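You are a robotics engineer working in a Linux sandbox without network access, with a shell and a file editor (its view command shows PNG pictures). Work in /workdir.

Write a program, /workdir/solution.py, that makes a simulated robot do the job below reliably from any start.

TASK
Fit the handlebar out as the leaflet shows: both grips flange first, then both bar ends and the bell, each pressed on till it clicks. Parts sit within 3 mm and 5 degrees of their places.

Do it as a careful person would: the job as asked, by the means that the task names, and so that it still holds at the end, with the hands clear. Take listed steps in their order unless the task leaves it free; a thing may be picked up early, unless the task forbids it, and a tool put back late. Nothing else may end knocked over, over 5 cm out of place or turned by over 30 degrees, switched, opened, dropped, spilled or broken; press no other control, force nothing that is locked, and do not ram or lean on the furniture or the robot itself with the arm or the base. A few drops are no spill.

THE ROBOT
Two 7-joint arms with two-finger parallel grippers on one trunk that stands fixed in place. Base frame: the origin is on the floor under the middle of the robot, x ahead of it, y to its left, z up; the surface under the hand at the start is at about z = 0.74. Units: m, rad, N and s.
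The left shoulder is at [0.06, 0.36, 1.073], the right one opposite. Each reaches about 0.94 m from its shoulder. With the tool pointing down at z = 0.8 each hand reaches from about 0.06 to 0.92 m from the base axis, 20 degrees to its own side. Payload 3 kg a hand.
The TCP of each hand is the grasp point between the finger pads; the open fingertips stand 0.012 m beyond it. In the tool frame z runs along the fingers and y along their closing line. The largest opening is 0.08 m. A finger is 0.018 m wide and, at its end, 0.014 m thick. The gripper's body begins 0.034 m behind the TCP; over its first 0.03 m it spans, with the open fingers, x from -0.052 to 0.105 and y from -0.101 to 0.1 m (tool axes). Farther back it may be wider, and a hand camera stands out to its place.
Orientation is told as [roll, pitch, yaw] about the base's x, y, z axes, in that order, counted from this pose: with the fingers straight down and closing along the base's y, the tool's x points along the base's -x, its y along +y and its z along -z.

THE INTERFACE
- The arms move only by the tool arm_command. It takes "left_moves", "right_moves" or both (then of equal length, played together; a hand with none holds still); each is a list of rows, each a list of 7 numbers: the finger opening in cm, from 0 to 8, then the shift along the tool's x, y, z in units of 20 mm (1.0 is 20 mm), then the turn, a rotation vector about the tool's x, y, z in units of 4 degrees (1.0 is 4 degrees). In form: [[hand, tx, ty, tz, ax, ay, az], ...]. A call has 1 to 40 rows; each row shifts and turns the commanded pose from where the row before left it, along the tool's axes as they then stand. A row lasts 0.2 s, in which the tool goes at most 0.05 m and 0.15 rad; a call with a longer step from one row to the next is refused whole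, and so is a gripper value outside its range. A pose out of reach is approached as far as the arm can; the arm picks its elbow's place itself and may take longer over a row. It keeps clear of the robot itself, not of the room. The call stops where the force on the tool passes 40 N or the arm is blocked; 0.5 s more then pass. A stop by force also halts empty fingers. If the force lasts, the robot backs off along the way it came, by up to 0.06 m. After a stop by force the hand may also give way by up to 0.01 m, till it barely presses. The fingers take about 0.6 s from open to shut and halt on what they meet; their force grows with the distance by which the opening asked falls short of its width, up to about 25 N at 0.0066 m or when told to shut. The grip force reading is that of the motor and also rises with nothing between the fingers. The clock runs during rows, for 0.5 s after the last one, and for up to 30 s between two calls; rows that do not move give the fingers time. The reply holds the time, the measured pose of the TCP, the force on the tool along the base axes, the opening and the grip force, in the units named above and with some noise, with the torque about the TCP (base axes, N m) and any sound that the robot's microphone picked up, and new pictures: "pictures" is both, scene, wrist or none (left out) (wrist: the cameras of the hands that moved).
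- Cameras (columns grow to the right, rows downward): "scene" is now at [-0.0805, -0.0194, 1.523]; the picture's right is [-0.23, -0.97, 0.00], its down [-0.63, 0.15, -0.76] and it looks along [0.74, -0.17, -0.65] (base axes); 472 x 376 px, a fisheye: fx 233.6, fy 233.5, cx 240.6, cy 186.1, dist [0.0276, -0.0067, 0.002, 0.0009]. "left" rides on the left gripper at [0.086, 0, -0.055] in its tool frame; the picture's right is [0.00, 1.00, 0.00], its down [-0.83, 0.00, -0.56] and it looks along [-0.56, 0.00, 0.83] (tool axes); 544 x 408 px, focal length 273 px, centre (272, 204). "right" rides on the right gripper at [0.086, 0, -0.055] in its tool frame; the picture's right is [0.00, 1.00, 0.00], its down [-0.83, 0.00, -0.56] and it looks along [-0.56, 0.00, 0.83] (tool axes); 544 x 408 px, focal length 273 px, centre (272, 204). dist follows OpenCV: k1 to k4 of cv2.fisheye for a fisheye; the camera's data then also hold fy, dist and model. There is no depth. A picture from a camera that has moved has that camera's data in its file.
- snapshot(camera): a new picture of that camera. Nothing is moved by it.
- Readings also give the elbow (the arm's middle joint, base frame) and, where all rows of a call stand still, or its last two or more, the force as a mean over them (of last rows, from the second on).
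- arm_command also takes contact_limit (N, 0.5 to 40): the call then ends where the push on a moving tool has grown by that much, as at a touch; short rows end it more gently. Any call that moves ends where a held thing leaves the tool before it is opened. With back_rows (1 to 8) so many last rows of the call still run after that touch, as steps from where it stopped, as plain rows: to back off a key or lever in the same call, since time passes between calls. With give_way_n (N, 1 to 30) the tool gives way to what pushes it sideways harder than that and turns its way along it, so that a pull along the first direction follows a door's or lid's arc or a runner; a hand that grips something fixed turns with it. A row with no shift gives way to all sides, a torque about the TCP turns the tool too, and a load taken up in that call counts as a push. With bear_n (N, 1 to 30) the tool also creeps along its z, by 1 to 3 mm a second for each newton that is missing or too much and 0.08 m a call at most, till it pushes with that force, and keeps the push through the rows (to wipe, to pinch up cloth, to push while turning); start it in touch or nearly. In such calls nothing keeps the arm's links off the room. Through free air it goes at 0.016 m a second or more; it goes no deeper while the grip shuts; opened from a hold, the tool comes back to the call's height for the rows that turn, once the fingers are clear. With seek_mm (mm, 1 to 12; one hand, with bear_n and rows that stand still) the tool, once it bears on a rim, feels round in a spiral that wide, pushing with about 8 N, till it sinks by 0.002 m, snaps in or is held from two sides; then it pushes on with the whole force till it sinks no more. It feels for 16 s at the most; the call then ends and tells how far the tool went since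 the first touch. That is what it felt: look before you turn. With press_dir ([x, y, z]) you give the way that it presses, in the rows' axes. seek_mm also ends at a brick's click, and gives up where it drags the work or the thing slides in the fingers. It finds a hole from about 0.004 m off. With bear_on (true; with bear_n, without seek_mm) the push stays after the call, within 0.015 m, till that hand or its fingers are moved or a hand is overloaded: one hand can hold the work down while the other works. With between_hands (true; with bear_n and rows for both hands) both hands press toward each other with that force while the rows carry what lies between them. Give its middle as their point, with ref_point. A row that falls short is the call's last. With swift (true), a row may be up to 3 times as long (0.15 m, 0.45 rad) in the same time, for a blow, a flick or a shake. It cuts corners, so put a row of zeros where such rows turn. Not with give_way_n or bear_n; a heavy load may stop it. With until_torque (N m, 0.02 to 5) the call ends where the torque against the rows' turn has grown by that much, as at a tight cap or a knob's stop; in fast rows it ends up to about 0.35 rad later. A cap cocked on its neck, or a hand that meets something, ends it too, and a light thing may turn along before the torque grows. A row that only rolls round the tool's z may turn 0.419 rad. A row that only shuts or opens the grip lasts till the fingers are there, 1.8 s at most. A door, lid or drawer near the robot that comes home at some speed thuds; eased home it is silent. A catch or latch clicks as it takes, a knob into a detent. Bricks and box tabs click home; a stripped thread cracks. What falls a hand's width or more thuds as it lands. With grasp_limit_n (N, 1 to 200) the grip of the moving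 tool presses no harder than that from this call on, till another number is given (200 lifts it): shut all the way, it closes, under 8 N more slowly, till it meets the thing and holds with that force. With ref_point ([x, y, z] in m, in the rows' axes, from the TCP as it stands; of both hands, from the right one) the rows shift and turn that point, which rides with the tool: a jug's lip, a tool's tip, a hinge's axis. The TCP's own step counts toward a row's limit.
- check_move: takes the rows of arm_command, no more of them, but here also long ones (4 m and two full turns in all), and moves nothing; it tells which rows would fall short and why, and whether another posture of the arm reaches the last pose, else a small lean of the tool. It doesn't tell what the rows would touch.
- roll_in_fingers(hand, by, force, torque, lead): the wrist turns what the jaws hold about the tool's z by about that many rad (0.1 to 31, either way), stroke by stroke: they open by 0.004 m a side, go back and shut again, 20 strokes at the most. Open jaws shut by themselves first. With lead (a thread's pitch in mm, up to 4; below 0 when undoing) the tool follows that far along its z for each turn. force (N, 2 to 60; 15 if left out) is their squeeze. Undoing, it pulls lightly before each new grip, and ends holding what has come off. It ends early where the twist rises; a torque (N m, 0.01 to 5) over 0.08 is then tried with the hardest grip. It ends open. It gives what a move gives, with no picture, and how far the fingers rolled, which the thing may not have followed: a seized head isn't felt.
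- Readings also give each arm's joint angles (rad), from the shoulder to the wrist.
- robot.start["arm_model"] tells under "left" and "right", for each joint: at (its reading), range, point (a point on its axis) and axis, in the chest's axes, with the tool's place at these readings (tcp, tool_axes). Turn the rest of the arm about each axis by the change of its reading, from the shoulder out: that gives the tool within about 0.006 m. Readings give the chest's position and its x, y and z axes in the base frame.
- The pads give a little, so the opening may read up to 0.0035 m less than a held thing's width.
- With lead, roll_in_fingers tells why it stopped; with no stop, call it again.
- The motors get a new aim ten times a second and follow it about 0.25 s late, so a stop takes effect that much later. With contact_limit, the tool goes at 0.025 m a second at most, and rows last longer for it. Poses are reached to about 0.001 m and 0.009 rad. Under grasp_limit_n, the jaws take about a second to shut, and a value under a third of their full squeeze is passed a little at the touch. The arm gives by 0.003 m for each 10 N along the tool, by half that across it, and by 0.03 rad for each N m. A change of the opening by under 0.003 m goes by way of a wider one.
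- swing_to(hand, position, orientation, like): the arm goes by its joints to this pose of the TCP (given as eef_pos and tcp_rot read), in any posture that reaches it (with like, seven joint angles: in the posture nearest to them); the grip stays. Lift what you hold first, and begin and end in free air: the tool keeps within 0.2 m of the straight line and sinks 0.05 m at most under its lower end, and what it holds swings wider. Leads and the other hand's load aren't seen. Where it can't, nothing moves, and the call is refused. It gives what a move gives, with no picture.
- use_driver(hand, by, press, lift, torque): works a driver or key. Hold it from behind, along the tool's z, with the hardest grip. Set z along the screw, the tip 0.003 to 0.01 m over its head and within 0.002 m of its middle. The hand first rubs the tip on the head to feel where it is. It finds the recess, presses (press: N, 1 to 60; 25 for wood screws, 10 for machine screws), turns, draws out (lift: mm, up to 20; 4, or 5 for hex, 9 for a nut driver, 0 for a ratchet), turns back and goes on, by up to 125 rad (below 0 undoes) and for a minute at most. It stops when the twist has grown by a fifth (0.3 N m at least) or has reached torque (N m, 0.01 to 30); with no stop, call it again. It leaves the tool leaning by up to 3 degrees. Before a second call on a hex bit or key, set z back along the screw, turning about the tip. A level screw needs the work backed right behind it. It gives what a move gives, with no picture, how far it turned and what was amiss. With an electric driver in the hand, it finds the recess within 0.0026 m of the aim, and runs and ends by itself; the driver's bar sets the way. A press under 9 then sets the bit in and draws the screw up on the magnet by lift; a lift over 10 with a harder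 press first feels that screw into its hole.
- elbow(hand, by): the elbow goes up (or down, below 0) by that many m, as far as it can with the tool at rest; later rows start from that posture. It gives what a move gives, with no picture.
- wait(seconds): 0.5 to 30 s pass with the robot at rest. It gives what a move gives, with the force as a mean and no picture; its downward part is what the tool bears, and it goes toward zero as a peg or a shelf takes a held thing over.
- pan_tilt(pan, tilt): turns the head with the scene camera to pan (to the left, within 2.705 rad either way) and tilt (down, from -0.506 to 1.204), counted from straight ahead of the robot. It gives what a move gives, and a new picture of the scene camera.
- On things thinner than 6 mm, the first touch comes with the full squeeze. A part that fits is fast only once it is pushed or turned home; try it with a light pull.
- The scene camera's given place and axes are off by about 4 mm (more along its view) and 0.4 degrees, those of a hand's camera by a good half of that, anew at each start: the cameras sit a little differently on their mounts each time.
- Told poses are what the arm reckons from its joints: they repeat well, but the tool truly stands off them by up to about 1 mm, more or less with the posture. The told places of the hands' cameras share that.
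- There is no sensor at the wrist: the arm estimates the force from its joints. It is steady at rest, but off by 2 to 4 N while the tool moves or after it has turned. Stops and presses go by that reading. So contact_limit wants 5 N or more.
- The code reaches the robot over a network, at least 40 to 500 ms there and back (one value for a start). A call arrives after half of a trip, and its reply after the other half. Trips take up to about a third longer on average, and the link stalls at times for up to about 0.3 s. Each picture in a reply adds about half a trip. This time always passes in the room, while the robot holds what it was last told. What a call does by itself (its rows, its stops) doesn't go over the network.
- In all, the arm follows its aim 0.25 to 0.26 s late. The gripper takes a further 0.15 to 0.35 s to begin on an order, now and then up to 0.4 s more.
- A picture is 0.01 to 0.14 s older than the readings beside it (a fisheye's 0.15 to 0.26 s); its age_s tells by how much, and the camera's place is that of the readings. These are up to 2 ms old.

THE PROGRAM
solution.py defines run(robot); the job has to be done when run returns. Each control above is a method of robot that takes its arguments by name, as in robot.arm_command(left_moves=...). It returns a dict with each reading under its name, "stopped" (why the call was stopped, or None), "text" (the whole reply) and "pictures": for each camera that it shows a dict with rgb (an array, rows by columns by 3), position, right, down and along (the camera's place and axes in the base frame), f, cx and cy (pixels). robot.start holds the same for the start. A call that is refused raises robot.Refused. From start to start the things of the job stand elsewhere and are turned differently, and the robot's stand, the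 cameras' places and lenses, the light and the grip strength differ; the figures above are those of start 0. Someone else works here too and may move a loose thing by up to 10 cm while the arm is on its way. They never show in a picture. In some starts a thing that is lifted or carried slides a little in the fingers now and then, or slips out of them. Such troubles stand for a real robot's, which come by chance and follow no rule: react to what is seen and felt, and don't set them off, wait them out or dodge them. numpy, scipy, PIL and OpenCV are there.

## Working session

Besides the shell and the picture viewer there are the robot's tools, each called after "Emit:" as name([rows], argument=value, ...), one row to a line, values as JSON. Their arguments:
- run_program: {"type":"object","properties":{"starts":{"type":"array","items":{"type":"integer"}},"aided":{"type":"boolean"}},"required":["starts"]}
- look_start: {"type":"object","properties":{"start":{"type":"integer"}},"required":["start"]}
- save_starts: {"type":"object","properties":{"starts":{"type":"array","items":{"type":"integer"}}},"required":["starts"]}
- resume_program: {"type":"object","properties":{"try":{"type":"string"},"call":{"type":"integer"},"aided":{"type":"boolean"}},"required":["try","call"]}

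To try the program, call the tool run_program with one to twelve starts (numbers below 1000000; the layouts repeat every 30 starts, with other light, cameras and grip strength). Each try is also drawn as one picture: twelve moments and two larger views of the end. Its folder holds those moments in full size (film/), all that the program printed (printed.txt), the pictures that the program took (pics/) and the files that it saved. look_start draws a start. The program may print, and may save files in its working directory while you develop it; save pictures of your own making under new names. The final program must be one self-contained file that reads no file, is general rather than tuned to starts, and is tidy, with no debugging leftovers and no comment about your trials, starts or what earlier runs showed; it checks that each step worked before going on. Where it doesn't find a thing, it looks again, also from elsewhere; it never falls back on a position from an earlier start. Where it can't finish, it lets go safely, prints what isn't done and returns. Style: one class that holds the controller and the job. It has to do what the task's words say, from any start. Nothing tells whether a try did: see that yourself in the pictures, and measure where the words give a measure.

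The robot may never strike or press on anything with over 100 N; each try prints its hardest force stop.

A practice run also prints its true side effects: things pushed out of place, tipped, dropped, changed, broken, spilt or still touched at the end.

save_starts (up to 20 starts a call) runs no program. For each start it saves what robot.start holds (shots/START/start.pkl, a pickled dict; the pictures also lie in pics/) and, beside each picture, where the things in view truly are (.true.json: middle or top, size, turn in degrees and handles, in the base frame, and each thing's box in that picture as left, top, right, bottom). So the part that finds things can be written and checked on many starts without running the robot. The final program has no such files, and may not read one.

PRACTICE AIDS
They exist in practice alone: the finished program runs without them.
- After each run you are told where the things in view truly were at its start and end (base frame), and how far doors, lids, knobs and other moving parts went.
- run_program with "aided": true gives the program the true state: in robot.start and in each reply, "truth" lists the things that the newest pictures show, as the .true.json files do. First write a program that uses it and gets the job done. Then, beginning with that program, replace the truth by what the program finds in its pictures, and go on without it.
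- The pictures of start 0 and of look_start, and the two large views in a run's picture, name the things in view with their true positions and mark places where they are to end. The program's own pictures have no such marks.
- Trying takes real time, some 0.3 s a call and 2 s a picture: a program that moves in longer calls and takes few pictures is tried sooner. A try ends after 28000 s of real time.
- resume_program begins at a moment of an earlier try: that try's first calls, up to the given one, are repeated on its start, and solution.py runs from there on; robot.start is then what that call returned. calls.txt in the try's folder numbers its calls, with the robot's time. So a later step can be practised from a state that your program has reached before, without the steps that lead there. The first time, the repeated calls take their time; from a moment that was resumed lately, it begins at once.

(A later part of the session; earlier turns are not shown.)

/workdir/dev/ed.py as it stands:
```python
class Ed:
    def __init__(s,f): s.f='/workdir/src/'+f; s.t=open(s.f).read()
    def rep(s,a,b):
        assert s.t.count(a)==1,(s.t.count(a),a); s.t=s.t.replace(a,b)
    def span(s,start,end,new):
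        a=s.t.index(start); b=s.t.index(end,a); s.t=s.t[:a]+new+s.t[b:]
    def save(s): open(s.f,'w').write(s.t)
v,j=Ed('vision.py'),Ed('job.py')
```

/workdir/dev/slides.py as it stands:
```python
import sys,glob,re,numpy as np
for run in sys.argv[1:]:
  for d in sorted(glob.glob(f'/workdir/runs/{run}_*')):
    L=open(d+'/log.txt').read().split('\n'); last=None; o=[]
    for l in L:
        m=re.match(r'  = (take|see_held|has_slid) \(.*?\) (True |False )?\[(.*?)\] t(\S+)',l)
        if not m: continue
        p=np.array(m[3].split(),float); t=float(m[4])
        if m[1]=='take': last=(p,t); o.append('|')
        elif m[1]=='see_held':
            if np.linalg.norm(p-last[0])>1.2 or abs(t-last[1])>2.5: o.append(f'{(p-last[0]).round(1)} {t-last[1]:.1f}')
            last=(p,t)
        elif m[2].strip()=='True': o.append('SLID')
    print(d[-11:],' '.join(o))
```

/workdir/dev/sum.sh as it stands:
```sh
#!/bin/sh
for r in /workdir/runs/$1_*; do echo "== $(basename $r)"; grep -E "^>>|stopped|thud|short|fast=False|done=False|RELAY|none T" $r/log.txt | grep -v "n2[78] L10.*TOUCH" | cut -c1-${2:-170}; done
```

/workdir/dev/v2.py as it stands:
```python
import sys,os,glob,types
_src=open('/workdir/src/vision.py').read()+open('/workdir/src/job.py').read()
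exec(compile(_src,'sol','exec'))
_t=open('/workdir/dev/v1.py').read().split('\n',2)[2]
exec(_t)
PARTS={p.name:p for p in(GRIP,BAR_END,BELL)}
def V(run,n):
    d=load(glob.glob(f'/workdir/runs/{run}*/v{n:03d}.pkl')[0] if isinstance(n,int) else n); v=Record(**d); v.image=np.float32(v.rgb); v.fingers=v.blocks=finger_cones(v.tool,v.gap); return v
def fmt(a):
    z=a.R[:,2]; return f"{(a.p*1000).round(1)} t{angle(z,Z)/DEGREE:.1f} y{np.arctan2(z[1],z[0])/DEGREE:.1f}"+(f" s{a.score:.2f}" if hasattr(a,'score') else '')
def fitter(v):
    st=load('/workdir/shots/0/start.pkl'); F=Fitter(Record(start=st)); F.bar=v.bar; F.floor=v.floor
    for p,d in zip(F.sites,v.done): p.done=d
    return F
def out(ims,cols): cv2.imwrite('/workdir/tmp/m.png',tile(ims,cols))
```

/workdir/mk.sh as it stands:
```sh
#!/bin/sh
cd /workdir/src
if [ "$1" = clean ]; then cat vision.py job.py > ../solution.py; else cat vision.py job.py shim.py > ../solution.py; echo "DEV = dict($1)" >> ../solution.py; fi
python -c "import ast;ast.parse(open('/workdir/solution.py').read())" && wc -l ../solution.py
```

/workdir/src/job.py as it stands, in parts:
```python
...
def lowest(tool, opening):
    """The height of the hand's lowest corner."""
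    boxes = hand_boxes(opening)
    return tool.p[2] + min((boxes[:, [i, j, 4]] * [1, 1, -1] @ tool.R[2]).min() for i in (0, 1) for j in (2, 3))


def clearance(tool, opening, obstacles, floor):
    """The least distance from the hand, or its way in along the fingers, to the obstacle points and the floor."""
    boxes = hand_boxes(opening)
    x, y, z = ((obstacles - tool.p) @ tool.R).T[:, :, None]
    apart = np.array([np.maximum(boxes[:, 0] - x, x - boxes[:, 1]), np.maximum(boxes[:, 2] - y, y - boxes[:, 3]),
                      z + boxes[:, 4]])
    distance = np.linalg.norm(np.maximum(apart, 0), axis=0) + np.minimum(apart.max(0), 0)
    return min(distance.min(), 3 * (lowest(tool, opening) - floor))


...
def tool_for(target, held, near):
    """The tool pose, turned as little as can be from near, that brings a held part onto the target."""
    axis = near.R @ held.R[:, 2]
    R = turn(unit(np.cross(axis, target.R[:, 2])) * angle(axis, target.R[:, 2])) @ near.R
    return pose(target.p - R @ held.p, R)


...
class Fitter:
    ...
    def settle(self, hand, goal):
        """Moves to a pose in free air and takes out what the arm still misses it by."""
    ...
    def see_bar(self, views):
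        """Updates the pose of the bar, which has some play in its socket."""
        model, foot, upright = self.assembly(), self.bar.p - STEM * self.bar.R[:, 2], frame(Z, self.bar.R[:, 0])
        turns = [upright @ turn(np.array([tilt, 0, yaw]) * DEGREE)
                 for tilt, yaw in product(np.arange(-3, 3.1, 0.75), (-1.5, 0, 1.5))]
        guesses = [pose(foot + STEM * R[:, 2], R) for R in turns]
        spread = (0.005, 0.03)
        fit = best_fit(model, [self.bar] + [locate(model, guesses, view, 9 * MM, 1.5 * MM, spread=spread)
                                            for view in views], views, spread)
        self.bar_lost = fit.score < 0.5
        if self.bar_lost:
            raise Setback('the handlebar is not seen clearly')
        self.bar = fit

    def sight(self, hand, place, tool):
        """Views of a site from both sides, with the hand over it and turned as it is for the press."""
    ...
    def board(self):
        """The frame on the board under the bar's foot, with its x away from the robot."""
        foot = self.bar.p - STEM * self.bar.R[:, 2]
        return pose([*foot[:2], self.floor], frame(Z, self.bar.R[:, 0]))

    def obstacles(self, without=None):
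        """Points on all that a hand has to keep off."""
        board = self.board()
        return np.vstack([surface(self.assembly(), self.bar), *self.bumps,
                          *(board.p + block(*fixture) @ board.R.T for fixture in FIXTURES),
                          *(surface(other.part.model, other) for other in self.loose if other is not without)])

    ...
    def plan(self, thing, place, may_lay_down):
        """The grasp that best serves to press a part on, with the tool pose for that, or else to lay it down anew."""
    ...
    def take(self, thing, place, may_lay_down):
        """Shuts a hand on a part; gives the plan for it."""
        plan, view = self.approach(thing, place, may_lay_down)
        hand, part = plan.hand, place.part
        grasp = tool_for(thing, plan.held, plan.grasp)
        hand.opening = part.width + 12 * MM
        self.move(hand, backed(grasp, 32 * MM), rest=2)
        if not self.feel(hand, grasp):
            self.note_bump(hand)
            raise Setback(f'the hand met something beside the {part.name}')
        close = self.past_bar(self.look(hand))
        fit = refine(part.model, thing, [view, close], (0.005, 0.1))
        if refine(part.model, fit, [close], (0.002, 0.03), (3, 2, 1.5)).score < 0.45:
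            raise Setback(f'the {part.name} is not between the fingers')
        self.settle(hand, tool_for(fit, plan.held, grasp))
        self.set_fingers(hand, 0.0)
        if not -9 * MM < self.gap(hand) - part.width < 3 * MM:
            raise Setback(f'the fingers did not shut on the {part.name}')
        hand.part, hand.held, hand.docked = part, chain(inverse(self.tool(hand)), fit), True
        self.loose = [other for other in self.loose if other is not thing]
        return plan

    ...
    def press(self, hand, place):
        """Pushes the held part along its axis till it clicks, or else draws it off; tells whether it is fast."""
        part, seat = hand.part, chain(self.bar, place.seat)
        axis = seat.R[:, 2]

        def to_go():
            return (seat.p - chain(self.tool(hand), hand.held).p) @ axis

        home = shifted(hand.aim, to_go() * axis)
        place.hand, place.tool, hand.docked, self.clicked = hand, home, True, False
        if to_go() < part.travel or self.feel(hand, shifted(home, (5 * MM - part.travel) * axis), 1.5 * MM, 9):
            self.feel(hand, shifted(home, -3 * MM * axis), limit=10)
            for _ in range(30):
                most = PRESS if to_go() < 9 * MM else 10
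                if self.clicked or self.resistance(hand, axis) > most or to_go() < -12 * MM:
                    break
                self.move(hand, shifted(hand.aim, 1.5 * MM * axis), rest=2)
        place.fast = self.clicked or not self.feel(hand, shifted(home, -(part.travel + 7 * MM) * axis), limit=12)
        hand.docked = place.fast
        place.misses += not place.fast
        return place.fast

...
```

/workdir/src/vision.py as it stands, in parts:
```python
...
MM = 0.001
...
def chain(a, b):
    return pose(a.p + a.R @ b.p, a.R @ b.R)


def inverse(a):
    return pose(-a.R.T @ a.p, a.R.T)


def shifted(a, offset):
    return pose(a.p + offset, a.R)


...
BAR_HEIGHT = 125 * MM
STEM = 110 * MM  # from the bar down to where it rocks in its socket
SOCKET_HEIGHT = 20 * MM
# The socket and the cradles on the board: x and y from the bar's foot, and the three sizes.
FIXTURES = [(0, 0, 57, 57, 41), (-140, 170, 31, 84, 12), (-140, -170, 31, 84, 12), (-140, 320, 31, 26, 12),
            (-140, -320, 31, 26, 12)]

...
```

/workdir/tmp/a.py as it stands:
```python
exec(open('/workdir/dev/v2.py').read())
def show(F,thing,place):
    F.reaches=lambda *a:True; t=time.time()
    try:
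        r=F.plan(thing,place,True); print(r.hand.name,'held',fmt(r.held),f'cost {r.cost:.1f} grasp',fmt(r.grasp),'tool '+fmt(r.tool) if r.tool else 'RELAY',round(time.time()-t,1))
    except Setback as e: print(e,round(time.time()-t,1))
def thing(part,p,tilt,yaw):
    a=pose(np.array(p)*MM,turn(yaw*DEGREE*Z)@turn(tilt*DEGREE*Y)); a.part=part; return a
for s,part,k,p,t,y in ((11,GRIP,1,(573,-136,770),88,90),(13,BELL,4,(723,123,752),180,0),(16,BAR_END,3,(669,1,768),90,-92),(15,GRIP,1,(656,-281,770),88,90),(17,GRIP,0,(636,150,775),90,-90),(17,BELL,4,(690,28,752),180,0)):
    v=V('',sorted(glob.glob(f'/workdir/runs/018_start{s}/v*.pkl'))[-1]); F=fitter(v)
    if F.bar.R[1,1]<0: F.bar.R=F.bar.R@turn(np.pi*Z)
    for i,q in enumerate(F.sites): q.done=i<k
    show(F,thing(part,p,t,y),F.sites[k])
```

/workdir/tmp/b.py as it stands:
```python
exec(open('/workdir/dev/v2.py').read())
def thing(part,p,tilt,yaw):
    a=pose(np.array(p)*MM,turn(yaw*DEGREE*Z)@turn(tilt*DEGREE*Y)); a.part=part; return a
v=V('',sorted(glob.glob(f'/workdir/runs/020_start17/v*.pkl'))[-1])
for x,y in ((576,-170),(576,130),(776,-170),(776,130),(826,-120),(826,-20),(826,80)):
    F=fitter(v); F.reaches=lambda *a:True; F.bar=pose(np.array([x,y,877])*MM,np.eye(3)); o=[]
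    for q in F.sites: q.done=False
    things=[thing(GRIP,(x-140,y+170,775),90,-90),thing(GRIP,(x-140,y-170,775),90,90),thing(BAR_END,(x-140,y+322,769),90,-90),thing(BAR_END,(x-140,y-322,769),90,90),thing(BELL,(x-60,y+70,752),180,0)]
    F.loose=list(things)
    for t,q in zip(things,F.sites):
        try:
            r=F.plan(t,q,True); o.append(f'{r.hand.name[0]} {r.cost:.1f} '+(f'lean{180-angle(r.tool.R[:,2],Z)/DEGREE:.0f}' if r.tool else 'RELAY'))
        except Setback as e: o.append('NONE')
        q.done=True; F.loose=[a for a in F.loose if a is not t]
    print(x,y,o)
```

```bash
cd /workdir && grep -B26 -A14 "passed its limit" runs/022_start98/log.txt | grep -v "sightings" | cut -c1-230 | head -75
```

```text
#22 t59 l n3 [676.  233.3 878.9] [  0.    0.6 -89.8] F [0.8, 4.6, 0.9] g30.4  
#23 t60 l n3 [676.3 232.1 879.3] [  0.    0.6 -89.9] F [0.6, 6.6, 1.1] g30.4  ['heard: snap']
  = press (0.0s) left grip fast=True clicked=True
#24 t61 l n1 [676.5 232.2 879.2] [  0.    0.6 -89.9] F [0.3, 3.6, 1.5] g30.4  
#25 t62 l n4 [676.1 231.9 878. ] [  0.    0.6 -89.9] F [0.5, 0.4, -0.9] g50.2  
#26 t64 l n4 [675.5 231.4 917.7] [  0.    0.6 -89.9] F [0.0, 0.8, -1.7] g50.2  
#27 t66 l n8 pic [731.  232.3 926.5] [  0.    0.6 -89.9] F [-0.7, 0.3, -1.0] g50.2  
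#28 t68 l n5 pic [620.7 231.8 926.1] [  0.1   0.6 -89.9] F [-0.3, 0.2, 0.2] g50.2  
  = see_bar (1.2s) [676.7  82.6 877.5] [-0.8  0.   0.2] s0.81 T handlebar [676.  81. 829.] t1
  = inspect (1.9s) left grip done=True [676.4 233.7 875. ] t89.2 y-89.9 s0.76 off [-0.4 -0.3  0.4] t0.1 y90.6 T grip [676. 233. 875.] t91 | grip [536. -90. 775.] t90
#29 t74 l n15 [ 399.2  399.4 1049.5] [ 0.  -0.3  0.1] F [0.3, 2.4, -2.9] g50.2  
#30 t77 r n13 pic [537.  -86.3 955.9] [0.1 0.  0. ] F [0.1, -1.7, -1.8] g80.1  
  = find (0.5s) [536.9 -89.9 773.9] t89.9 y89.8 s0.93
  = plan (0.6s) right held [0. 0. 3.] t90.0 y180.0 cost 0.72 grasp [536.9 -89.9 776.9] t179.9 y89.8 yaw 90 tool [677.2 -69.  882.5] t179.2 y-89.8 yaw 90
#32 t83 r n16 pic [622.8 -69.  930.3] [ 0.1  0.9 90.1] F [-1.3, -5.4, -2.2] g80.1  
#33 t85 r n5 pic [732.4 -68.5 930.3] [ 0.1  0.9 90.2] F [-0.7, -4.2, -2.7] g80.1  
  = see_bar (1.3s) [677.1  81.2 877.8] [-0.6 -0.1 -0.2] s0.86 T handlebar [676.  81. 829.] t1
#34 t90 r n15 pic [537.2 -89.  821.4] [ 0.2 -0.1 90.1] F [-2.9, -3.8, -1.5] g80.1  
  = approach (2.3s) [536.1 -89.6 775.1] t90.2 y89.7 s0.93
#35 t92 r n3 [536.4 -88.5 809.8] [ 0.1  0.4 89.6] F [-1.6, -4.5, -0.9] g43.9  
#36 t94 r n8 L8 [536.5 -89.  777.9] [ 0.1  0.4 89.6] F [1.0, 1.8, -1.1] g43.9  
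#37 t95 r n1 pic [536.5 -89.  778.1] [ 0.1  0.4 89.6] F [0.9, 2.0, -0.9] g43.9  
#38 t96 r n1 [536.5 -89.  778. ] [ 0.1  0.4 89.6] F [0.7, 2.1, -1.0] g43.9  
#39 t98 r n4 [536.6 -89.  778.1] [ 0.   0.3 89.6] F [1.3, 2.3, -1.2] g30.4  
  = take (2.4s) [0.7 0.4 2.8] t90.0 y179.8
#40 t100 r n5 L10 [537.1 -88.6 802.6] [-0.1  0.3 89.7] F [-0.9, -1.0, 4.7] g0.0 stopped in row 5 (right hand): the force on the tool passed its limit at 40 N (the readings are from after the stop); the commanded pose is now the me
>> right grip: the grip has slipped out of the fingers
#41 t101 r n1 [537.  -88.5 802.6] [-0.1  0.3 89.7] F [-1.3, -1.1, 5.5] g0.0  
#42 t104 r n4 [536.9 -88.5 802.7] [ 0.   0.3 89.7] F [-0.3, 0.4, -1.5] g20.0  
#43 t105 r n4 [536.6 -88.7 840.3] [ 0.   0.3 89.7] F [-0.8, -0.1, -2.0] g20.0  
#44 t110 r n18 [ 399.  -400.6 1049.1] [ 0.2 -0.3 -0.2] F [1.2, 2.0, 0.8] g20.0  
#45 t112 l n7 pic [ 525.8  280.7 1080.1] [ 0.1 -0.2 -0.1] F [-1.0, 3.8, -3.1] g50.2  
#46 t114 l n6 [ 398.8  400.  1049.9] [ 0.  -0.3 -0.2] F [0.2, 2.8, -2.5] g50.2  
#47 t117 r n12 pic [ 526.9 -118.5 1078.1] [ 0.  -0.1  0.1] F [2.4, 1.9, 1.3] g20.0  
```

```bash
cd /workdir && grep -h "= find_bar" runs/0{19,20,21,22}_*/log.txt | sed 's/.*s) \[//; s/\].*//' | awk '{print $3}' | sort -n | tr '\n' ' '; echo; grep -h "= see_bar" runs/0{19,20,21,22}_*/log.txt | sed 's/.*s) \[//; s/\].*//' | awk '{print $3}' | sort -n | awk '{a[NR]=$1}END{print a[1],a[int(NR*.05)],a[int(NR/2)],a[int(NR*.95)],a[NR]}'; echo approach z; grep -h "= approach" runs/0{19,20,21,22}_*/log.txt | grep "t17[5-9]" | sed 's/.*s) \[//; s/\].*//' | awk '{print $3}' | sort -n | tr '\n' ' '; echo; awk '/passed its limit/{n++} n>=1' runs/022_start91/log.txt | grep -v sightings | sed -n 10,32p | cut -c1-200; grep -B12 -A3 "fast=False" runs/022_start97/log.txt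 | cut -c1-200
```

```text
873.1 875.2 875.4 875.4 875.5 875.5 875.6 875.8 875.9 876. 876. 876. 876.1 876.2 876.2 876.3 876.3 876.3 876.4 876.4 876.4 876.4 876.5 876.5 876.5 876.6 876.6 876.7 876.7 876.7 876.8 876.9 877.1 877.2 877.3 877.4 877.5 877.5 
875.2 876.3 877.2 877.9 878.6
approach z
750.2 751.1 751.1 751.1 751.2 751.2 751.2 751.4 751.4 751.4 751.5 751.5 751.5 751.5 751.5 751.5 751.6 751.6 751.6 751.6 751.6 751.7 751.7 751.7 751.7 751.7 751.7 751.8 751.8 751.8 751.8 751.8 751.9 751.9 752. 752.1 752.1 752.1 752.2 752.2 752.2 752.2 752.2 752.3 752.4 762.1 
  = find (6.1s) [578.  258.3 747.1] t178.3 y165.2 s0.80
  = plan (0.5s) left held [ 4.8  0.  16.2] t20.0 y0.0 cost 1.87 grasp [577.5 258.5 763.9] t161.7 y-20.4 yaw -20 tool [624.4  87.3 911.9] t160.0 y-50.2 yaw -50
#185 t420 l n11 pic [683.3 103.1 959.4] [ -0.1 -20.2 -50. ] F [-1.7, -0.2, 0.3] g79.8  
#186 t422 l n5 pic [599.2  31.9 959.2] [  0.  -20.1 -50. ] F [-1.2, 1.0, 1.5] g79.8  
  = see_bar (3.4s) [625.7  29.9 877.3] [-0.2 -0.1  0.5] s0.71 T handlebar [626.  30. 828.] t0
#187 t429 l n16 pic [564.1 263.4 806. ] [ -0.1 -18.3 -20.1] F [-0.3, 1.4, -0.1] g79.8  
  = approach (4.5s) [575.3 256.7 752.2] t179.2 y50.3 s0.80
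#188 t431 l n3 [563.7 260.3 799. ] [  0.6 -20.1 -20.4] F [-1.5, -0.5, 0.5] g51.8  
#189 t433 l n8 L8 [574.4 257.2 768.6] [  0.6 -20.1 -20.4] F [-0.3, 1.8, -1.3] g51.8  
#190 t434 l n1 pic [574.4 257.2 768.8] [  0.6 -20.1 -20.4] F [0.0, 1.9, -1.4] g51.8  
#191 t435 l n1 [574.7 257.5 768.9] [  0.6 -19.2 -20.2] F [0.3, 1.7, -1.4] g51.8  
#192 t437 l n4 [574.6 257.3 768.8] [  0.6 -19.2 -20.3] F [0.4, 1.6, -1.0] g38.6  
  = take (4.6s) [ 4.9 -0.4 16.1] t19.9 y0.2
#193 t439 l n5 L10 [568.9 258.6 787.7] [  0.6 -19.2 -20.2] F [0.3, -0.6, -1.0] g38.6  
  carry 3 corners 23 rows
#194 t444 l n24 pic [624.4  86.7 961.4] [ -0.1 -19.9 -49.9] F [-1.1, 0.0, 1.2] g38.6  
  = see_held (0.0s) [ 5.   0.9 17.5] t19.0 y8.6 s0.73 world [625.9  86.3 943.2] t177.1 y18.5 T bell [625.  87. 959.] t3
#195 t445 l n3 [624.3  87.3 929.2] [ -3.  -19.  -48.9] F [-2.0, -1.1, 1.6] g38.6  
#196 t446 l n1 pic [624.2  87.  929.4] [ -3. -19. -49.] F [-2.1, -1.1, 1.8] g38.6  
  = see_held (0.0s) [ 4.7  0.9 17.7] t18.9 y8.1 s0.68 world [625.   85.9 911.1] t179.7 y-84.1 T bell [625.  87. 927.] t0
  = has_slid (0.1s) False [ 5.   0.9 17.5] t19.0 y8.6
#197 t448 l n8 L9 [625.   86.8 917.2] [ -3. -19. -49.] F [1.9, 0.6, -0.4] g38.6  
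#198 t449 l n1 L10 [625.2  86.9 916.2] [ -3. -19. -49.] F [0.7, -0.5, -0.4] g38.6  
#67 t147 r n3 [ 775.4 -179.6  880.7] [ 0.   0.6 90. ] F [0.4, -1.4, -1.5] g30.2  
#68 t148 r n3 [ 775.8 -177.8  880.2] [ 0.1  0.7 90. ] F [-0.4, -1.2, -1.3] g30.2  
#69 t150 r n3 [ 775.5 -177.1  880.5] [ 0.   0.6 90. ] F [-0.6, -1.4, -1.3] g30.2  
#70 t151 r n3 [ 775.4 -174.9  880.1] [ 0.   0.6 90. ] F [-0.4, -1.4, -1.4] g30.2  
#71 t153 r n3 [ 776.  -173.3  880.1] [ 0.   0.6 90. ] F [-0.7, -1.3, -1.1] g30.2  
#72 t154 r n3 [ 775.5 -172.6  880.2] [ 0.   0.6 90. ] F [-0.3, -1.7, -1.1] g30.2  
#73 t156 r n3 [ 775.5 -170.1  880.3] [ 0.   0.6 90. ] F [-0.2, -1.6, -1.8] g30.2  
#74 t157 r n3 [ 775.9 -168.6  880.2] [ 0.   0.6 90. ] F [-0.8, -1.8, -1.4] g30.2  
#75 t158 r n3 [ 775.3 -168.   880.2] [ 0.   0.6 90. ] F [-0.7, -2.0, -1.5] g30.2  
#76 t160 r n3 [ 775.5 -165.3  880.2] [ 0.   0.6 90. ] F [-0.6, -1.5, -1.8] g30.2  
#77 t161 r n3 [ 776.  -164.3  880.1] [ 0.   0.6 90. ] F [-0.9, -1.1, -1.7] g30.2  
#78 t166 r n22 L12 [ 775.3 -250.   881.3] [ 0.   0.6 90. ] F [0.0, 1.6, 0.5] g30.2  
  = press (0.1s) right grip fast=False clicked=False
#79 t170 r n12 pic [ 721.  -123.   929.9] [ 0.   0.7 90. ] F [0.9, 0.8, -0.8] g30.2  
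  = see_held (0.0s) [-1.6 -0.1  2.9] t90.7 y179.9 s0.67 world [ 721.1 -121.5  927. ] t90.0 y90.1 T grip [776. 184. 875.] t91 | grip [ 721. -122.  927.] t90
#80 t172 r n5 pic [ 830.9 -122.7  929.1] [-7.4 -1.4 90.2] F [-0.3, 0.8, 0.4] g30.2  
```

```bash
cd /workdir && grep -E "^#(4[1-9]|5[0-2]) " runs/022_start97/log.txt | cut -c1-200; grep -h "= approach" runs/0{19,20,21,22}_*/log.txt | grep "762.1" ; grep -B3 -A10 "approach.*762.1" runs/021_start43/log.txt | grep "T bell" | cut -c1-200
```

```text
#41 t108 r n24 pic [ 775.6 -282.9  881.3] [-0.2  0.1 90. ] F [0.1, 0.8, 0.5] g30.2  
#42 t109 r n3 [ 775.8 -250.8  881.4] [ 0.   0.7 90. ] F [0.6, 0.7, -0.9] g30.2  
#43 t110 r n1 [ 775.2 -249.6  881. ] [ 0.   0.7 90. ] F [0.1, 0.9, -0.5] g30.2  
#44 t111 r n1 pic [ 775.2 -249.7  881. ] [ 0.   0.7 90. ] F [0.3, 0.7, -0.4] g30.2  
#45 t114 r n9 L9 [ 775.6 -237.1  881.7] [ 0.   0.7 90. ] F [1.4, -0.1, -0.5] g30.2  
#46 t117 r n28 L10 [ 775.9 -210.3  882.1] [ 0.   0.6 89.9] F [-1.9, -2.6, 2.0] g30.2 stopped in row 10 (right hand): TOUCH 
#47 t118 r n22 L10 [ 775.5 -207.6  881.4] [ 0.1  0.6 90. ] F [0.8, 1.0, -1.2] g30.2 stopped in row 4 (right hand): TOUCH 
#48 t120 r n3 [ 775.5 -208.1  881.2] [ 0.   0.7 90. ] F [1.0, 0.6, -1.0] g30.2  
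#49 t121 r n3 [ 775.7 -206.7  880.6] [ 0.   0.7 90. ] F [0.7, 0.2, -1.3] g30.2  
#50 t123 r n3 [ 775.8 -204.5  881.2] [ 0.   0.6 90. ] F [0.4, 0.0, -2.2] g30.2  
#51 t124 r n3 [ 775.2 -203.5  881.3] [ 0.   0.7 90. ] F [0.2, 0.2, -2.3] g30.2  
#52 t126 r n3 [ 775.7 -202.3  881. ] [ 0.   0.7 90. ] F [-0.6, 0.4, -2.8] g30.2  
  = approach (4.4s) [601.1 132.2 762.1] t179.4 y67.2 s0.69
```

```bash
cd /workdir && cat > tmp/e.py <<'E'
exec(open('/workdir/dev/ed.py').read())
v.rep('''SOCKET_HEIGHT = 20 * MM
# The socket and the cradles on the board: x and y from the bar's foot, and the three sizes.
''','''SOCKET_HEIGHT = 20 * MM
# The board, and the socket and the cradles on it: x and y from the bar's foot, and the three sizes.
BOARD = (-60, 0, 320, 880, 12)
''')
j.rep('''3 * (lowest(tool, opening) - floor))''','''3 * (lowest(tool, opening) - floor - 2 * MM))''')
j.rep('''        self.bar = fit

''','''        self.bar, self.floor = fit, (self.floor + fit.p[2] - BAR_HEIGHT) / 2

''')
j.rep('''    def obstacles(self, without=None):
''','''    def above_ground(self, tool, opening):
        """The tool pose, raised if need be to keep the hand off the board or the table beside it."""
        middle, size = np.split(np.array(BOARD) * MM, [2])
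        beside = (abs(chain(inverse(self.board()), tool).p[:2] - middle) > size[:2] / 2 + 10 * MM).any()
        return shifted(tool, max(self.floor - size[2] * beside + 4 * MM - lowest(tool, opening), 0) * Z)

    def obstacles(self, without=None):
''')
j.rep('''        grasp = tool_for(thing, plan.held, plan.grasp)
        hand.opening = part.width + 12 * MM
''','''        hand.opening = part.width + 12 * MM
        grasp = self.above_ground(tool_for(thing, plan.held, plan.grasp), hand.opening)
''')
j.rep('''self.settle(hand, tool_for(fit, plan.held, grasp))''','''self.settle(hand, self.above_ground(tool_for(fit, plan.held, grasp), hand.opening))''')
j.rep('''            for _ in range(30):
''','''            for _ in range(100):
''')
v.save(); j.save()
E
python tmp/e.py; python tmp/a.py; python tmp/b.py; ./mk.sh ""
```

```text
right held [-40.7   0.   22.6] t70.0 y180.0 cost 14.2 grasp [ 574.3 -182.2  775.6] t155.9 y113.6 RELAY 6.6
there is no way to take hold of the bell 4.3
left held [0.  2.4 3. ] t90.0 y-90.0 cost 10.1 grasp [667.9  -1.4 770.8] t160.0 y-2.0 RELAY 1.8
right held [-42.3   0.   18.4] t70.0 y180.0 cost 11.6 grasp [ 656.  -327.1  771.2] t158.0 y90.0 RELAY 2.8
left held [0. 0. 3.] t90.0 y180.0 cost 0.6 grasp [636. 150. 778.] t180.0 y0.0 tool [775.7 131.6 878.3] t179.2 y-90.2 0.4
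left held [ 3.   0.  19.7] t10.0 y0.0 cost 0.7 grasp [689.5  28.2 772. ] t170.0 y-20.0 tool [775.   36.9 914.4] t169.5 y-43.3 0.6
576 -170 ['r 0.4 lean0', 'r 0.5 lean0', 'r 1.8 lean0', 'r 1.9 lean0', 'r 0.6 lean10']
576 130 ['l 0.5 lean0', 'l 0.4 lean0', 'l 1.9 lean0', 'l 1.8 lean0', 'l 0.7 lean10']
776 -170 ['l 1.4 lean10', 'r 0.5 lean0', 'l 1.9 lean10', 'r 1.9 lean0', 'r 0.6 lean10']
776 130 ['l 0.5 lean0', 'r 0.7 lean10', 'l 1.8 lean0', 'r 1.9 lean0', 'l 0.6 lean10']
826 -120 ['l 1.8 lean20', 'r 0.7 lean10', 'l 2.4 lean10', 'r 2.0 lean0', 'r 2.2 lean10']
826 -20 ['l 0.8 lean10', 'r 0.7 lean10', 'l 2.0 lean10', 'r 2.0 lean10', 'l 2.4 lean20']
826 80 ['l 0.7 lean10', 'r 1.4 lean20', 'l 2.0 lean10', 'r 2.0 lean10', 'l 0.9 lean10']
1246 ../solution.py
```

Emit:
run_program(starts=[91,102,103,105,106,107,109,110,113,115,117,119], aided=true)

```text
start 91: the program ran to its end; ended at 345 s after 164 calls; force stops 0; side effects: none; picture: runs/023_start91/film.png
truly, at the start (base frame, m): orange handlebar grip middle [0.486, 0.2, 0.775], turned -73.0 degrees; black bar end middle [0.486, 0.348, 0.775], turned -90.0 degrees; orange handlebar grip middle [0.486, -0.14, 0.775], turned -106.0 degrees; black bar end middle [0.486, -0.287, 0.775], turned -90.0 degrees; brass bell middle [0.566, 0.339, 0.768], turned 174.0 degrees; silver handlebar middle [0.626, 0.03, 0.828], turned -90.0 degrees; paste pot middle [0.726, 0.565, 0.761], turned -100.0 degrees
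truly, at the end (base frame, m): orange handlebar grip middle [0.626, 0.182, 0.877], turned 8.0 degrees; orange handlebar grip middle [0.626, -0.121, 0.877], turned 179.0 degrees; black bar end middle [0.626, -0.18, 0.877], turned 3.0 degrees; brass bell middle [0.626, 0.087, 0.911], turned 144.0 degrees; grease pot middle [0.726, -0.505, 0.762], turned -100.0 degrees; white axle bolt pack middle [0.546, 0.7, 0.751], turned -86.0 degrees
All five parts are on.

start 102: the program ran to its end; ended at 307 s after 146 calls; force stops 0; side effects: none; picture: runs/023_start102/film.png
truly, at the start (base frame, m): orange handlebar grip middle [0.636, 0.25, 0.775], turned -74.0 degrees; black bar end middle [0.636, 0.397, 0.775], turned -90.0 degrees; orange handlebar grip middle [0.636, -0.09, 0.775], turned -105.0 degrees; black bar end middle [0.636, -0.237, 0.775], turned -90.0 degrees; brass bell middle [0.693, 0.319, 0.768], turned -5.0 degrees; silver handlebar middle [0.776, 0.08, 0.828], turned -90.0 degrees
truly, at the end (base frame, m): orange handlebar grip middle [0.774, 0.232, 0.877], turned 1.0 degrees; orange handlebar grip middle [0.777, -0.072, 0.877], turned 0.0 degrees; black bar end middle [0.777, -0.13, 0.877], turned 2.0 degrees; brass bell middle [0.775, 0.136, 0.911], turned -81.0 degrees
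All five parts are on.

start 103: the program ran to its end; ended at 322 s after 155 calls; force stops 0; side effects: none; picture: runs/023_start103/film.png
truly, at the start (base frame, m): orange handlebar grip middle [0.586, 0.1, 0.775], turned -78.0 degrees; black bar end middle [0.586, 0.248, 0.775], turned -90.0 degrees; orange handlebar grip middle [0.586, -0.24, 0.775], turned -101.0 degrees; black bar end middle [0.586, -0.387, 0.775], turned -90.0 degrees; brass bell middle [0.548, 0.192, 0.768], turned -1.0 degrees; silver handlebar middle [0.726, -0.07, 0.828], turned -90.0 degrees
truly, at the end (base frame, m): orange handlebar grip middle [0.725, 0.082, 0.877], turned 4.0 degrees; black bar end middle [0.725, 0.14, 0.877], turned 81.0 degrees; orange handlebar grip middle [0.727, -0.222, 0.877], turned -180.0 degrees; black bar end middle [0.728, -0.279, 0.877], turned 161.0 degrees; brass bell middle [0.726, -0.014, 0.911], turned -2.0 degrees; white axle bolt pack middle [0.646, 0.6, 0.751], turned -86.0 degrees
All five parts are on.

start 105: the program ran to its end; ended at 370 s after 155 calls; force stops 0; side effects: none; picture: runs/023_start105/film.png
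truly, at the start (base frame, m): orange handlebar grip middle [0.586, 0.05, 0.775], turned -74.0 degrees; black bar end middle [0.586, 0.198, 0.775], turned -90.0 degrees; orange handlebar grip middle [0.586, -0.29, 0.775], turned -106.0 degrees; black bar end middle [0.586, -0.437, 0.775], turned -90.0 degrees; brass bell middle [0.663, 0.059, 0.768], turned 13.0 degrees; silver handlebar middle [0.726, -0.12, 0.828], turned -90.0 degrees; handlebar kit board middle [0.666, -0.12, 0.766], turned -90.0 degrees
truly, at the end (base frame, m): orange handlebar grip middle [0.725, 0.032, 0.877], turned 0.0 degrees; black bar end middle [0.725, 0.091, 0.877], turned 132.0 degrees; orange handlebar grip middle [0.726, -0.272, 0.877], turned 0.0 degrees; black bar end middle [0.726, -0.329, 0.877], turned 4.0 degrees; brass bell middle [0.725, -0.064, 0.911], turned 105.0 degrees; white axle bolt pack middle [0.646, 0.55, 0.751], turned -86.0 degrees
bell: the bell does not lie as it did
All five parts are on.

start 106: the program ran to its end; ended at 322 s after 142 calls; force stops 0; side effects: none; picture: runs/023_start106/film.png
truly, at the start (base frame, m): orange handlebar grip middle [0.586, 0.1, 0.775], turned -74.0 degrees; black bar end middle [0.586, 0.248, 0.775], turned -90.0 degrees; orange handlebar grip middle [0.586, -0.24, 0.775], turned -105.0 degrees; black bar end middle [0.586, -0.387, 0.775], turned -90.0 degrees; brass bell middle [0.655, 0.153, 0.768], turned -175.0 degrees; silver handlebar middle [0.726, -0.07, 0.828], turned -90.0 degrees
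truly, at the end (base frame, m): orange handlebar grip middle [0.726, 0.082, 0.877], turned 123.0 degrees; orange handlebar grip middle [0.726, -0.222, 0.877], turned 180.0 degrees; black bar end middle [0.726, -0.28, 0.877], turned 3.0 degrees; brass bell middle [0.726, -0.014, 0.911], turned 104.0 degrees; white axle bolt pack middle [0.646, 0.6, 0.751], turned -86.0 degrees
All five parts are on.

start 107: the program ran to its end; ended at 325 s after 153 calls; force stops 0; side effects: none; picture: runs/023_start107/film.png
truly, at the start (base frame, m): orange handlebar grip middle [0.636, 0.15, 0.775], turned -75.0 degrees; black bar end middle [0.636, 0.298, 0.775], turned -90.0 degrees; orange handlebar grip middle [0.636, -0.19, 0.775], turned -105.0 degrees; black bar end middle [0.636, -0.337, 0.775], turned -90.0 degrees; brass bell middle [0.69, 0.028, 0.768], turned 156.0 degrees
truly, at the end (base frame, m): orange handlebar grip middle [0.774, 0.132, 0.877], turned 161.0 degrees; orange handlebar grip middle [0.778, -0.172, 0.877], turned 1.0 degrees; black bar end middle [0.779, -0.229, 0.877], turned 4.0 degrees; brass bell middle [0.775, 0.036, 0.911], turned 116.0 degrees
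All five parts are on.

start 109: the program ran to its end; ended at 371 s after 182 calls; force stops 0; side effects: none; picture: runs/023_start109/film.png
truly, at the start (base frame, m): orange handlebar grip middle [0.586, 0.05, 0.775], turned -75.0 degrees; black bar end middle [0.586, 0.198, 0.775], turned -90.0 degrees; orange handlebar grip middle [0.586, -0.29, 0.775], turned -105.0 degrees; black bar end middle [0.586, -0.437, 0.775], turned -90.0 degrees; brass bell middle [0.646, -0.101, 0.768], turned 147.0 degrees; silver handlebar middle [0.726, -0.12, 0.828], turned -90.0 degrees; handlebar kit board middle [0.666, -0.12, 0.766], turned -90.0 degrees
truly, at the end (base frame, m): orange handlebar grip middle [0.726, 0.032, 0.877], turned 0.0 degrees; black bar end middle [0.726, 0.09, 0.877], turned 171.0 degrees; orange handlebar grip middle [0.726, -0.272, 0.877], turned 1.0 degrees; black bar end middle [0.726, -0.329, 0.877], turned 108.0 degrees; brass bell middle [0.726, -0.064, 0.911], turned -166.0 degrees; white axle bolt pack middle [0.646, 0.55, 0.751], turned -86.0 degrees
left grip: the grip has slipped out of the fingers
left grip: the grip has slipped out of the fingers
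All five parts are on.

start 110: the program ran to its end; ended at 304 s after 143 calls; force stops 0; side effects: none; picture: runs/023_start110/film.png
truly, at the start (base frame, m): orange handlebar grip middle [0.586, 0.2, 0.775], turned -76.0 degrees; black bar end middle [0.586, 0.347, 0.775], turned -90.0 degrees; orange handlebar grip middle [0.586, -0.14, 0.775], turned -104.0 degrees; black bar end middle [0.586, -0.287, 0.775], turned -90.0 degrees; brass bell middle [0.61, 0.09, 0.768], turned -20.0 degrees; silver handlebar middle [0.726, 0.03, 0.828], turned -90.0 degrees; handlebar kit board middle [0.666, 0.03, 0.766], turned -90.0 degrees
truly, at the end (base frame, m): orange handlebar grip middle [0.726, 0.182, 0.877], turned 169.0 degrees; orange handlebar grip middle [0.726, -0.122, 0.877], turned 0.0 degrees; black bar end middle [0.726, -0.18, 0.877], turned 81.0 degrees; brass bell middle [0.726, 0.086, 0.911], turned -75.0 degrees
All five parts are on.

start 113: the program ran to its end; ended at 1037 s after 412 calls; force stops 0; side effects: hb bell on the floor; picture: runs/023_start113/film.png
truly, at the start (base frame, m): orange handlebar grip middle [0.586, 0.2, 0.775], turned -24.0 degrees; black bar end middle [0.586, 0.348, 0.775], turned -90.0 degrees; orange handlebar grip middle [0.586, -0.14, 0.775], turned -152.0 degrees; black bar end middle [0.586, -0.287, 0.775], turned -90.0 degrees; brass bell middle [0.488, 0.275, 0.761], turned 13.0 degrees; silver handlebar middle [0.726, 0.03, 0.828], turned -90.0 degrees
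truly, at the end (base frame, m): orange handlebar grip middle [0.67, 0.188, 0.877], turned 160.0 degrees; black bar end middle [0.624, -0.171, 0.877], turned -95.0 degrees; orange handlebar grip middle [0.631, -0.113, 0.877], turned 173.0 degrees; black bar end middle [0.677, 0.245, 0.877], turned -167.0 degrees; brass bell middle [-0.271, -1.028, 0.02], turned 122.0 degrees
right bar end: the bar end does not lie as it did
right bar end: the handlebar is not seen clearly
bell: no bell is to be seen
bell: no bell is to be seen
bell: no bell is to be seen
bell: no bell is to be seen
bell: no bell is to be seen
bell: no bell is to be seen
bell: no bell is to be seen
bell: no bell is to be seen
bell: no bell is to be seen
bell: no bell is to be seen
bell: no bell is to be seen
bell: no bell is to be seen
bell: no bell is to be seen
bell: no bell is to be seen
Not done: bell

start 115: the program ran to its end; ended at 436 s after 190 calls; force stops 0; side effects: none; picture: runs/023_start115/film.png
truly, at the start (base frame, m): orange handlebar grip middle [0.636, 0.05, 0.775], turned -74.0 degrees; black bar end middle [0.636, 0.197, 0.775], turned -90.0 degrees; orange handlebar grip middle [0.636, -0.29, 0.775], turned -105.0 degrees; black bar end middle [0.636, -0.437, 0.775], turned -90.0 degrees; brass bell middle [0.7, -0.039, 0.768], turned -175.0 degrees; silver handlebar middle [0.776, -0.12, 0.828], turned -90.0 degrees
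truly, at the end (base frame, m): orange handlebar grip middle [0.774, 0.032, 0.877], turned -180.0 degrees; black bar end middle [0.774, 0.09, 0.877], turned 177.0 degrees; orange handlebar grip middle [0.777, -0.272, 0.877], turned -180.0 degrees; black bar end middle [0.777, -0.33, 0.877], turned 7.0 degrees; brass bell middle [0.775, -0.064, 0.911], turned -133.0 degrees; white axle bolt pack middle [0.696, 0.55, 0.751], turned -86.0 degrees
bell: the bell has slipped out of the fingers
bell: the bell has slipped out of the fingers
All five parts are on.

start 117: the program ran to its end; ended at 417 s after 192 calls; force stops 0; side effects: none; picture: runs/023_start117/film.png
truly, at the start (base frame, m): orange handlebar grip middle [0.636, 0.05, 0.775], turned -76.0 degrees; black bar end middle [0.636, 0.197, 0.775], turned -90.0 degrees; orange handlebar grip middle [0.636, -0.29, 0.775], turned -103.0 degrees; black bar end middle [0.636, -0.437, 0.775], turned -90.0 degrees; brass bell middle [0.647, -0.071, 0.768], turned 34.0 degrees
truly, at the end (base frame, m): orange handlebar grip middle [0.775, 0.032, 0.877], turned -180.0 degrees; black bar end middle [0.775, 0.09, 0.877], turned 37.0 degrees; orange handlebar grip middle [0.776, -0.272, 0.877], turned 179.0 degrees; black bar end middle [0.776, -0.33, 0.877], turned 3.0 degrees; brass bell middle [0.776, -0.064, 0.911], turned 75.0 degrees; white axle bolt pack middle [0.696, 0.55, 0.751], turned -86.0 degrees
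All five parts are on.

start 119: the program ran to its end; ended at 384 s after 152 calls; force stops 0; side effects: none; picture: runs/023_start119/film.png
truly, at the start (base frame, m): orange handlebar grip middle [0.636, 0.1, 0.775], turned -74.0 degrees; black bar end middle [0.636, 0.248, 0.775], turned -90.0 degrees; orange handlebar grip middle [0.636, -0.24, 0.775], turned -106.0 degrees; black bar end middle [0.636, -0.387, 0.775], turned -90.0 degrees; brass bell middle [0.716, 0.001, 0.768], turned -39.0 degrees; silver handlebar middle [0.776, -0.07, 0.828], turned -90.0 degrees
truly, at the end (base frame, m): orange handlebar grip middle [0.775, 0.082, 0.877], turned 177.0 degrees; black bar end middle [0.775, 0.14, 0.877], turned 68.0 degrees; orange handlebar grip middle [0.777, -0.222, 0.877], turned 4.0 degrees; black bar end middle [0.777, -0.28, 0.877], turned 91.0 degrees; brass bell middle [0.776, -0.014, 0.911], turned -9.0 degrees
All five parts are on.
```

```bash
cd /workdir && dev/sum.sh 023 150 | grep -v "L10.*TOUCH\|All five"; python dev/slides.py 023 | grep -o "start[0-9]*\|SLID" | tr '\n' ' '
```

```text
== 023_start102
== 023_start103
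  = inspect (0.6s) right bar end done=True none T end [727. 140. 877.] t91 | end [ 726. -279.  877.] t91
== 023_start105
>> bell: the bell does not lie as it did
== 023_start106
== 023_start107
== 023_start109
#15 t36 l n24 pic [585.2 102.6 847.7] [  0.2   0.9 -89.9] F [0.9, 1.8, -0.5] g0.0 stopped in row 8 (left hand): the held thing left the tool; the comm
>> left grip: the grip has slipped out of the fingers
#31 t70 l n24 pic [726.9 190.5 881.8] [  0.    0.  -90.3] F [-0.8, 1.2, -0.1] g0.0 stopped in row 24 (left hand): the held thing left the tool; the co
>> left grip: the grip has slipped out of the fingers
== 023_start110
== 023_start113
  = plan (2.3s) right held [-10.5   0.    3. ] t90.0 y180.0 cost 8.49 grasp [ 587.8 -299.9  773.3] t170.0 y178.1 yaw 90 RELAY
#130 t247 r n18 L6 [589.2 -22.3 771.6] [ 0.2  0.  -0.2] F [1.2, 0.6, 0.2] g30.4 stopped in row 17 (right hand): TOUCH 
#131 t248 r n3 L6 [589.3 -22.6 771.6] [ 0.2  0.  -0.2] F [-0.3, -1.1, 1.0] g30.4 stopped in row 3 (right hand): TOUCH 
#172 t344 l n5 pic [ 671.8 -165.8  926.2] [ 31.3  -8.9 -94.8] F [10.7, -7.1, 1.8] g78.4  ['heard: thud']
>> right bar end: the bar end does not lie as it did
  = plan (1.7s) left held [-10.5   0.    3. ] t90.0 y180.0 cost 7.04 grasp [557.4 382.9 773.4] t179.3 y82.9 yaw -97 RELAY
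#193 t409 l n18 L6 [586.   71.7 770.4] [0.1 0.  0. ] F [-0.2, -0.6, 2.3] g30.4 stopped in row 13 (left hand): TOUCH 
#194 t410 l n6 L6 [586.   71.6 770.4] [0.1 0.1 0. ] F [-0.7, -1.1, 0.3] g30.4 stopped in row 3 (left hand): TOUCH 
>> right bar end: the handlebar is not seen clearly
>> bell: no bell is to be seen
>> bell: no bell is to be seen
>> bell: no bell is to be seen
>> bell: no bell is to be seen
>> bell: no bell is to be seen
>> bell: no bell is to be seen
>> bell: no bell is to be seen
>> bell: no bell is to be seen
>> bell: no bell is to be seen
>> bell: no bell is to be seen
>> bell: no bell is to be seen
>> bell: no bell is to be seen
>> bell: no bell is to be seen
>> bell: no bell is to be seen
>> Not done: bell
== 023_start115
#134 t288 r n22 pic [684.4 -43.8 876.9] [ 0.1 -8.5 15.8] F [-0.1, -0.3, 1.3] g0.0 stopped in row 8 (right hand): the held thing left the tool; the com
>> bell: the bell has slipped out of the fingers
#156 t348 r n22 pic [687.2 -42.8 797. ] [ 0.1 -8.  20.2] F [-0.1, -1.2, 1.0] g0.0 stopped in row 2 (right hand): the held thing left the tool; the com
>> bell: the bell has slipped out of the fingers
== 023_start117
  = press (0.0s) left grip fast=False clicked=False
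  = press (0.0s) left grip fast=False clicked=False
== 023_start119
== 023_start91
  = press (0.0s) right grip fast=False clicked=False
start102 start103 start105 start106 start107 start109 start110 start113 start115 start117 start119 start91 
```

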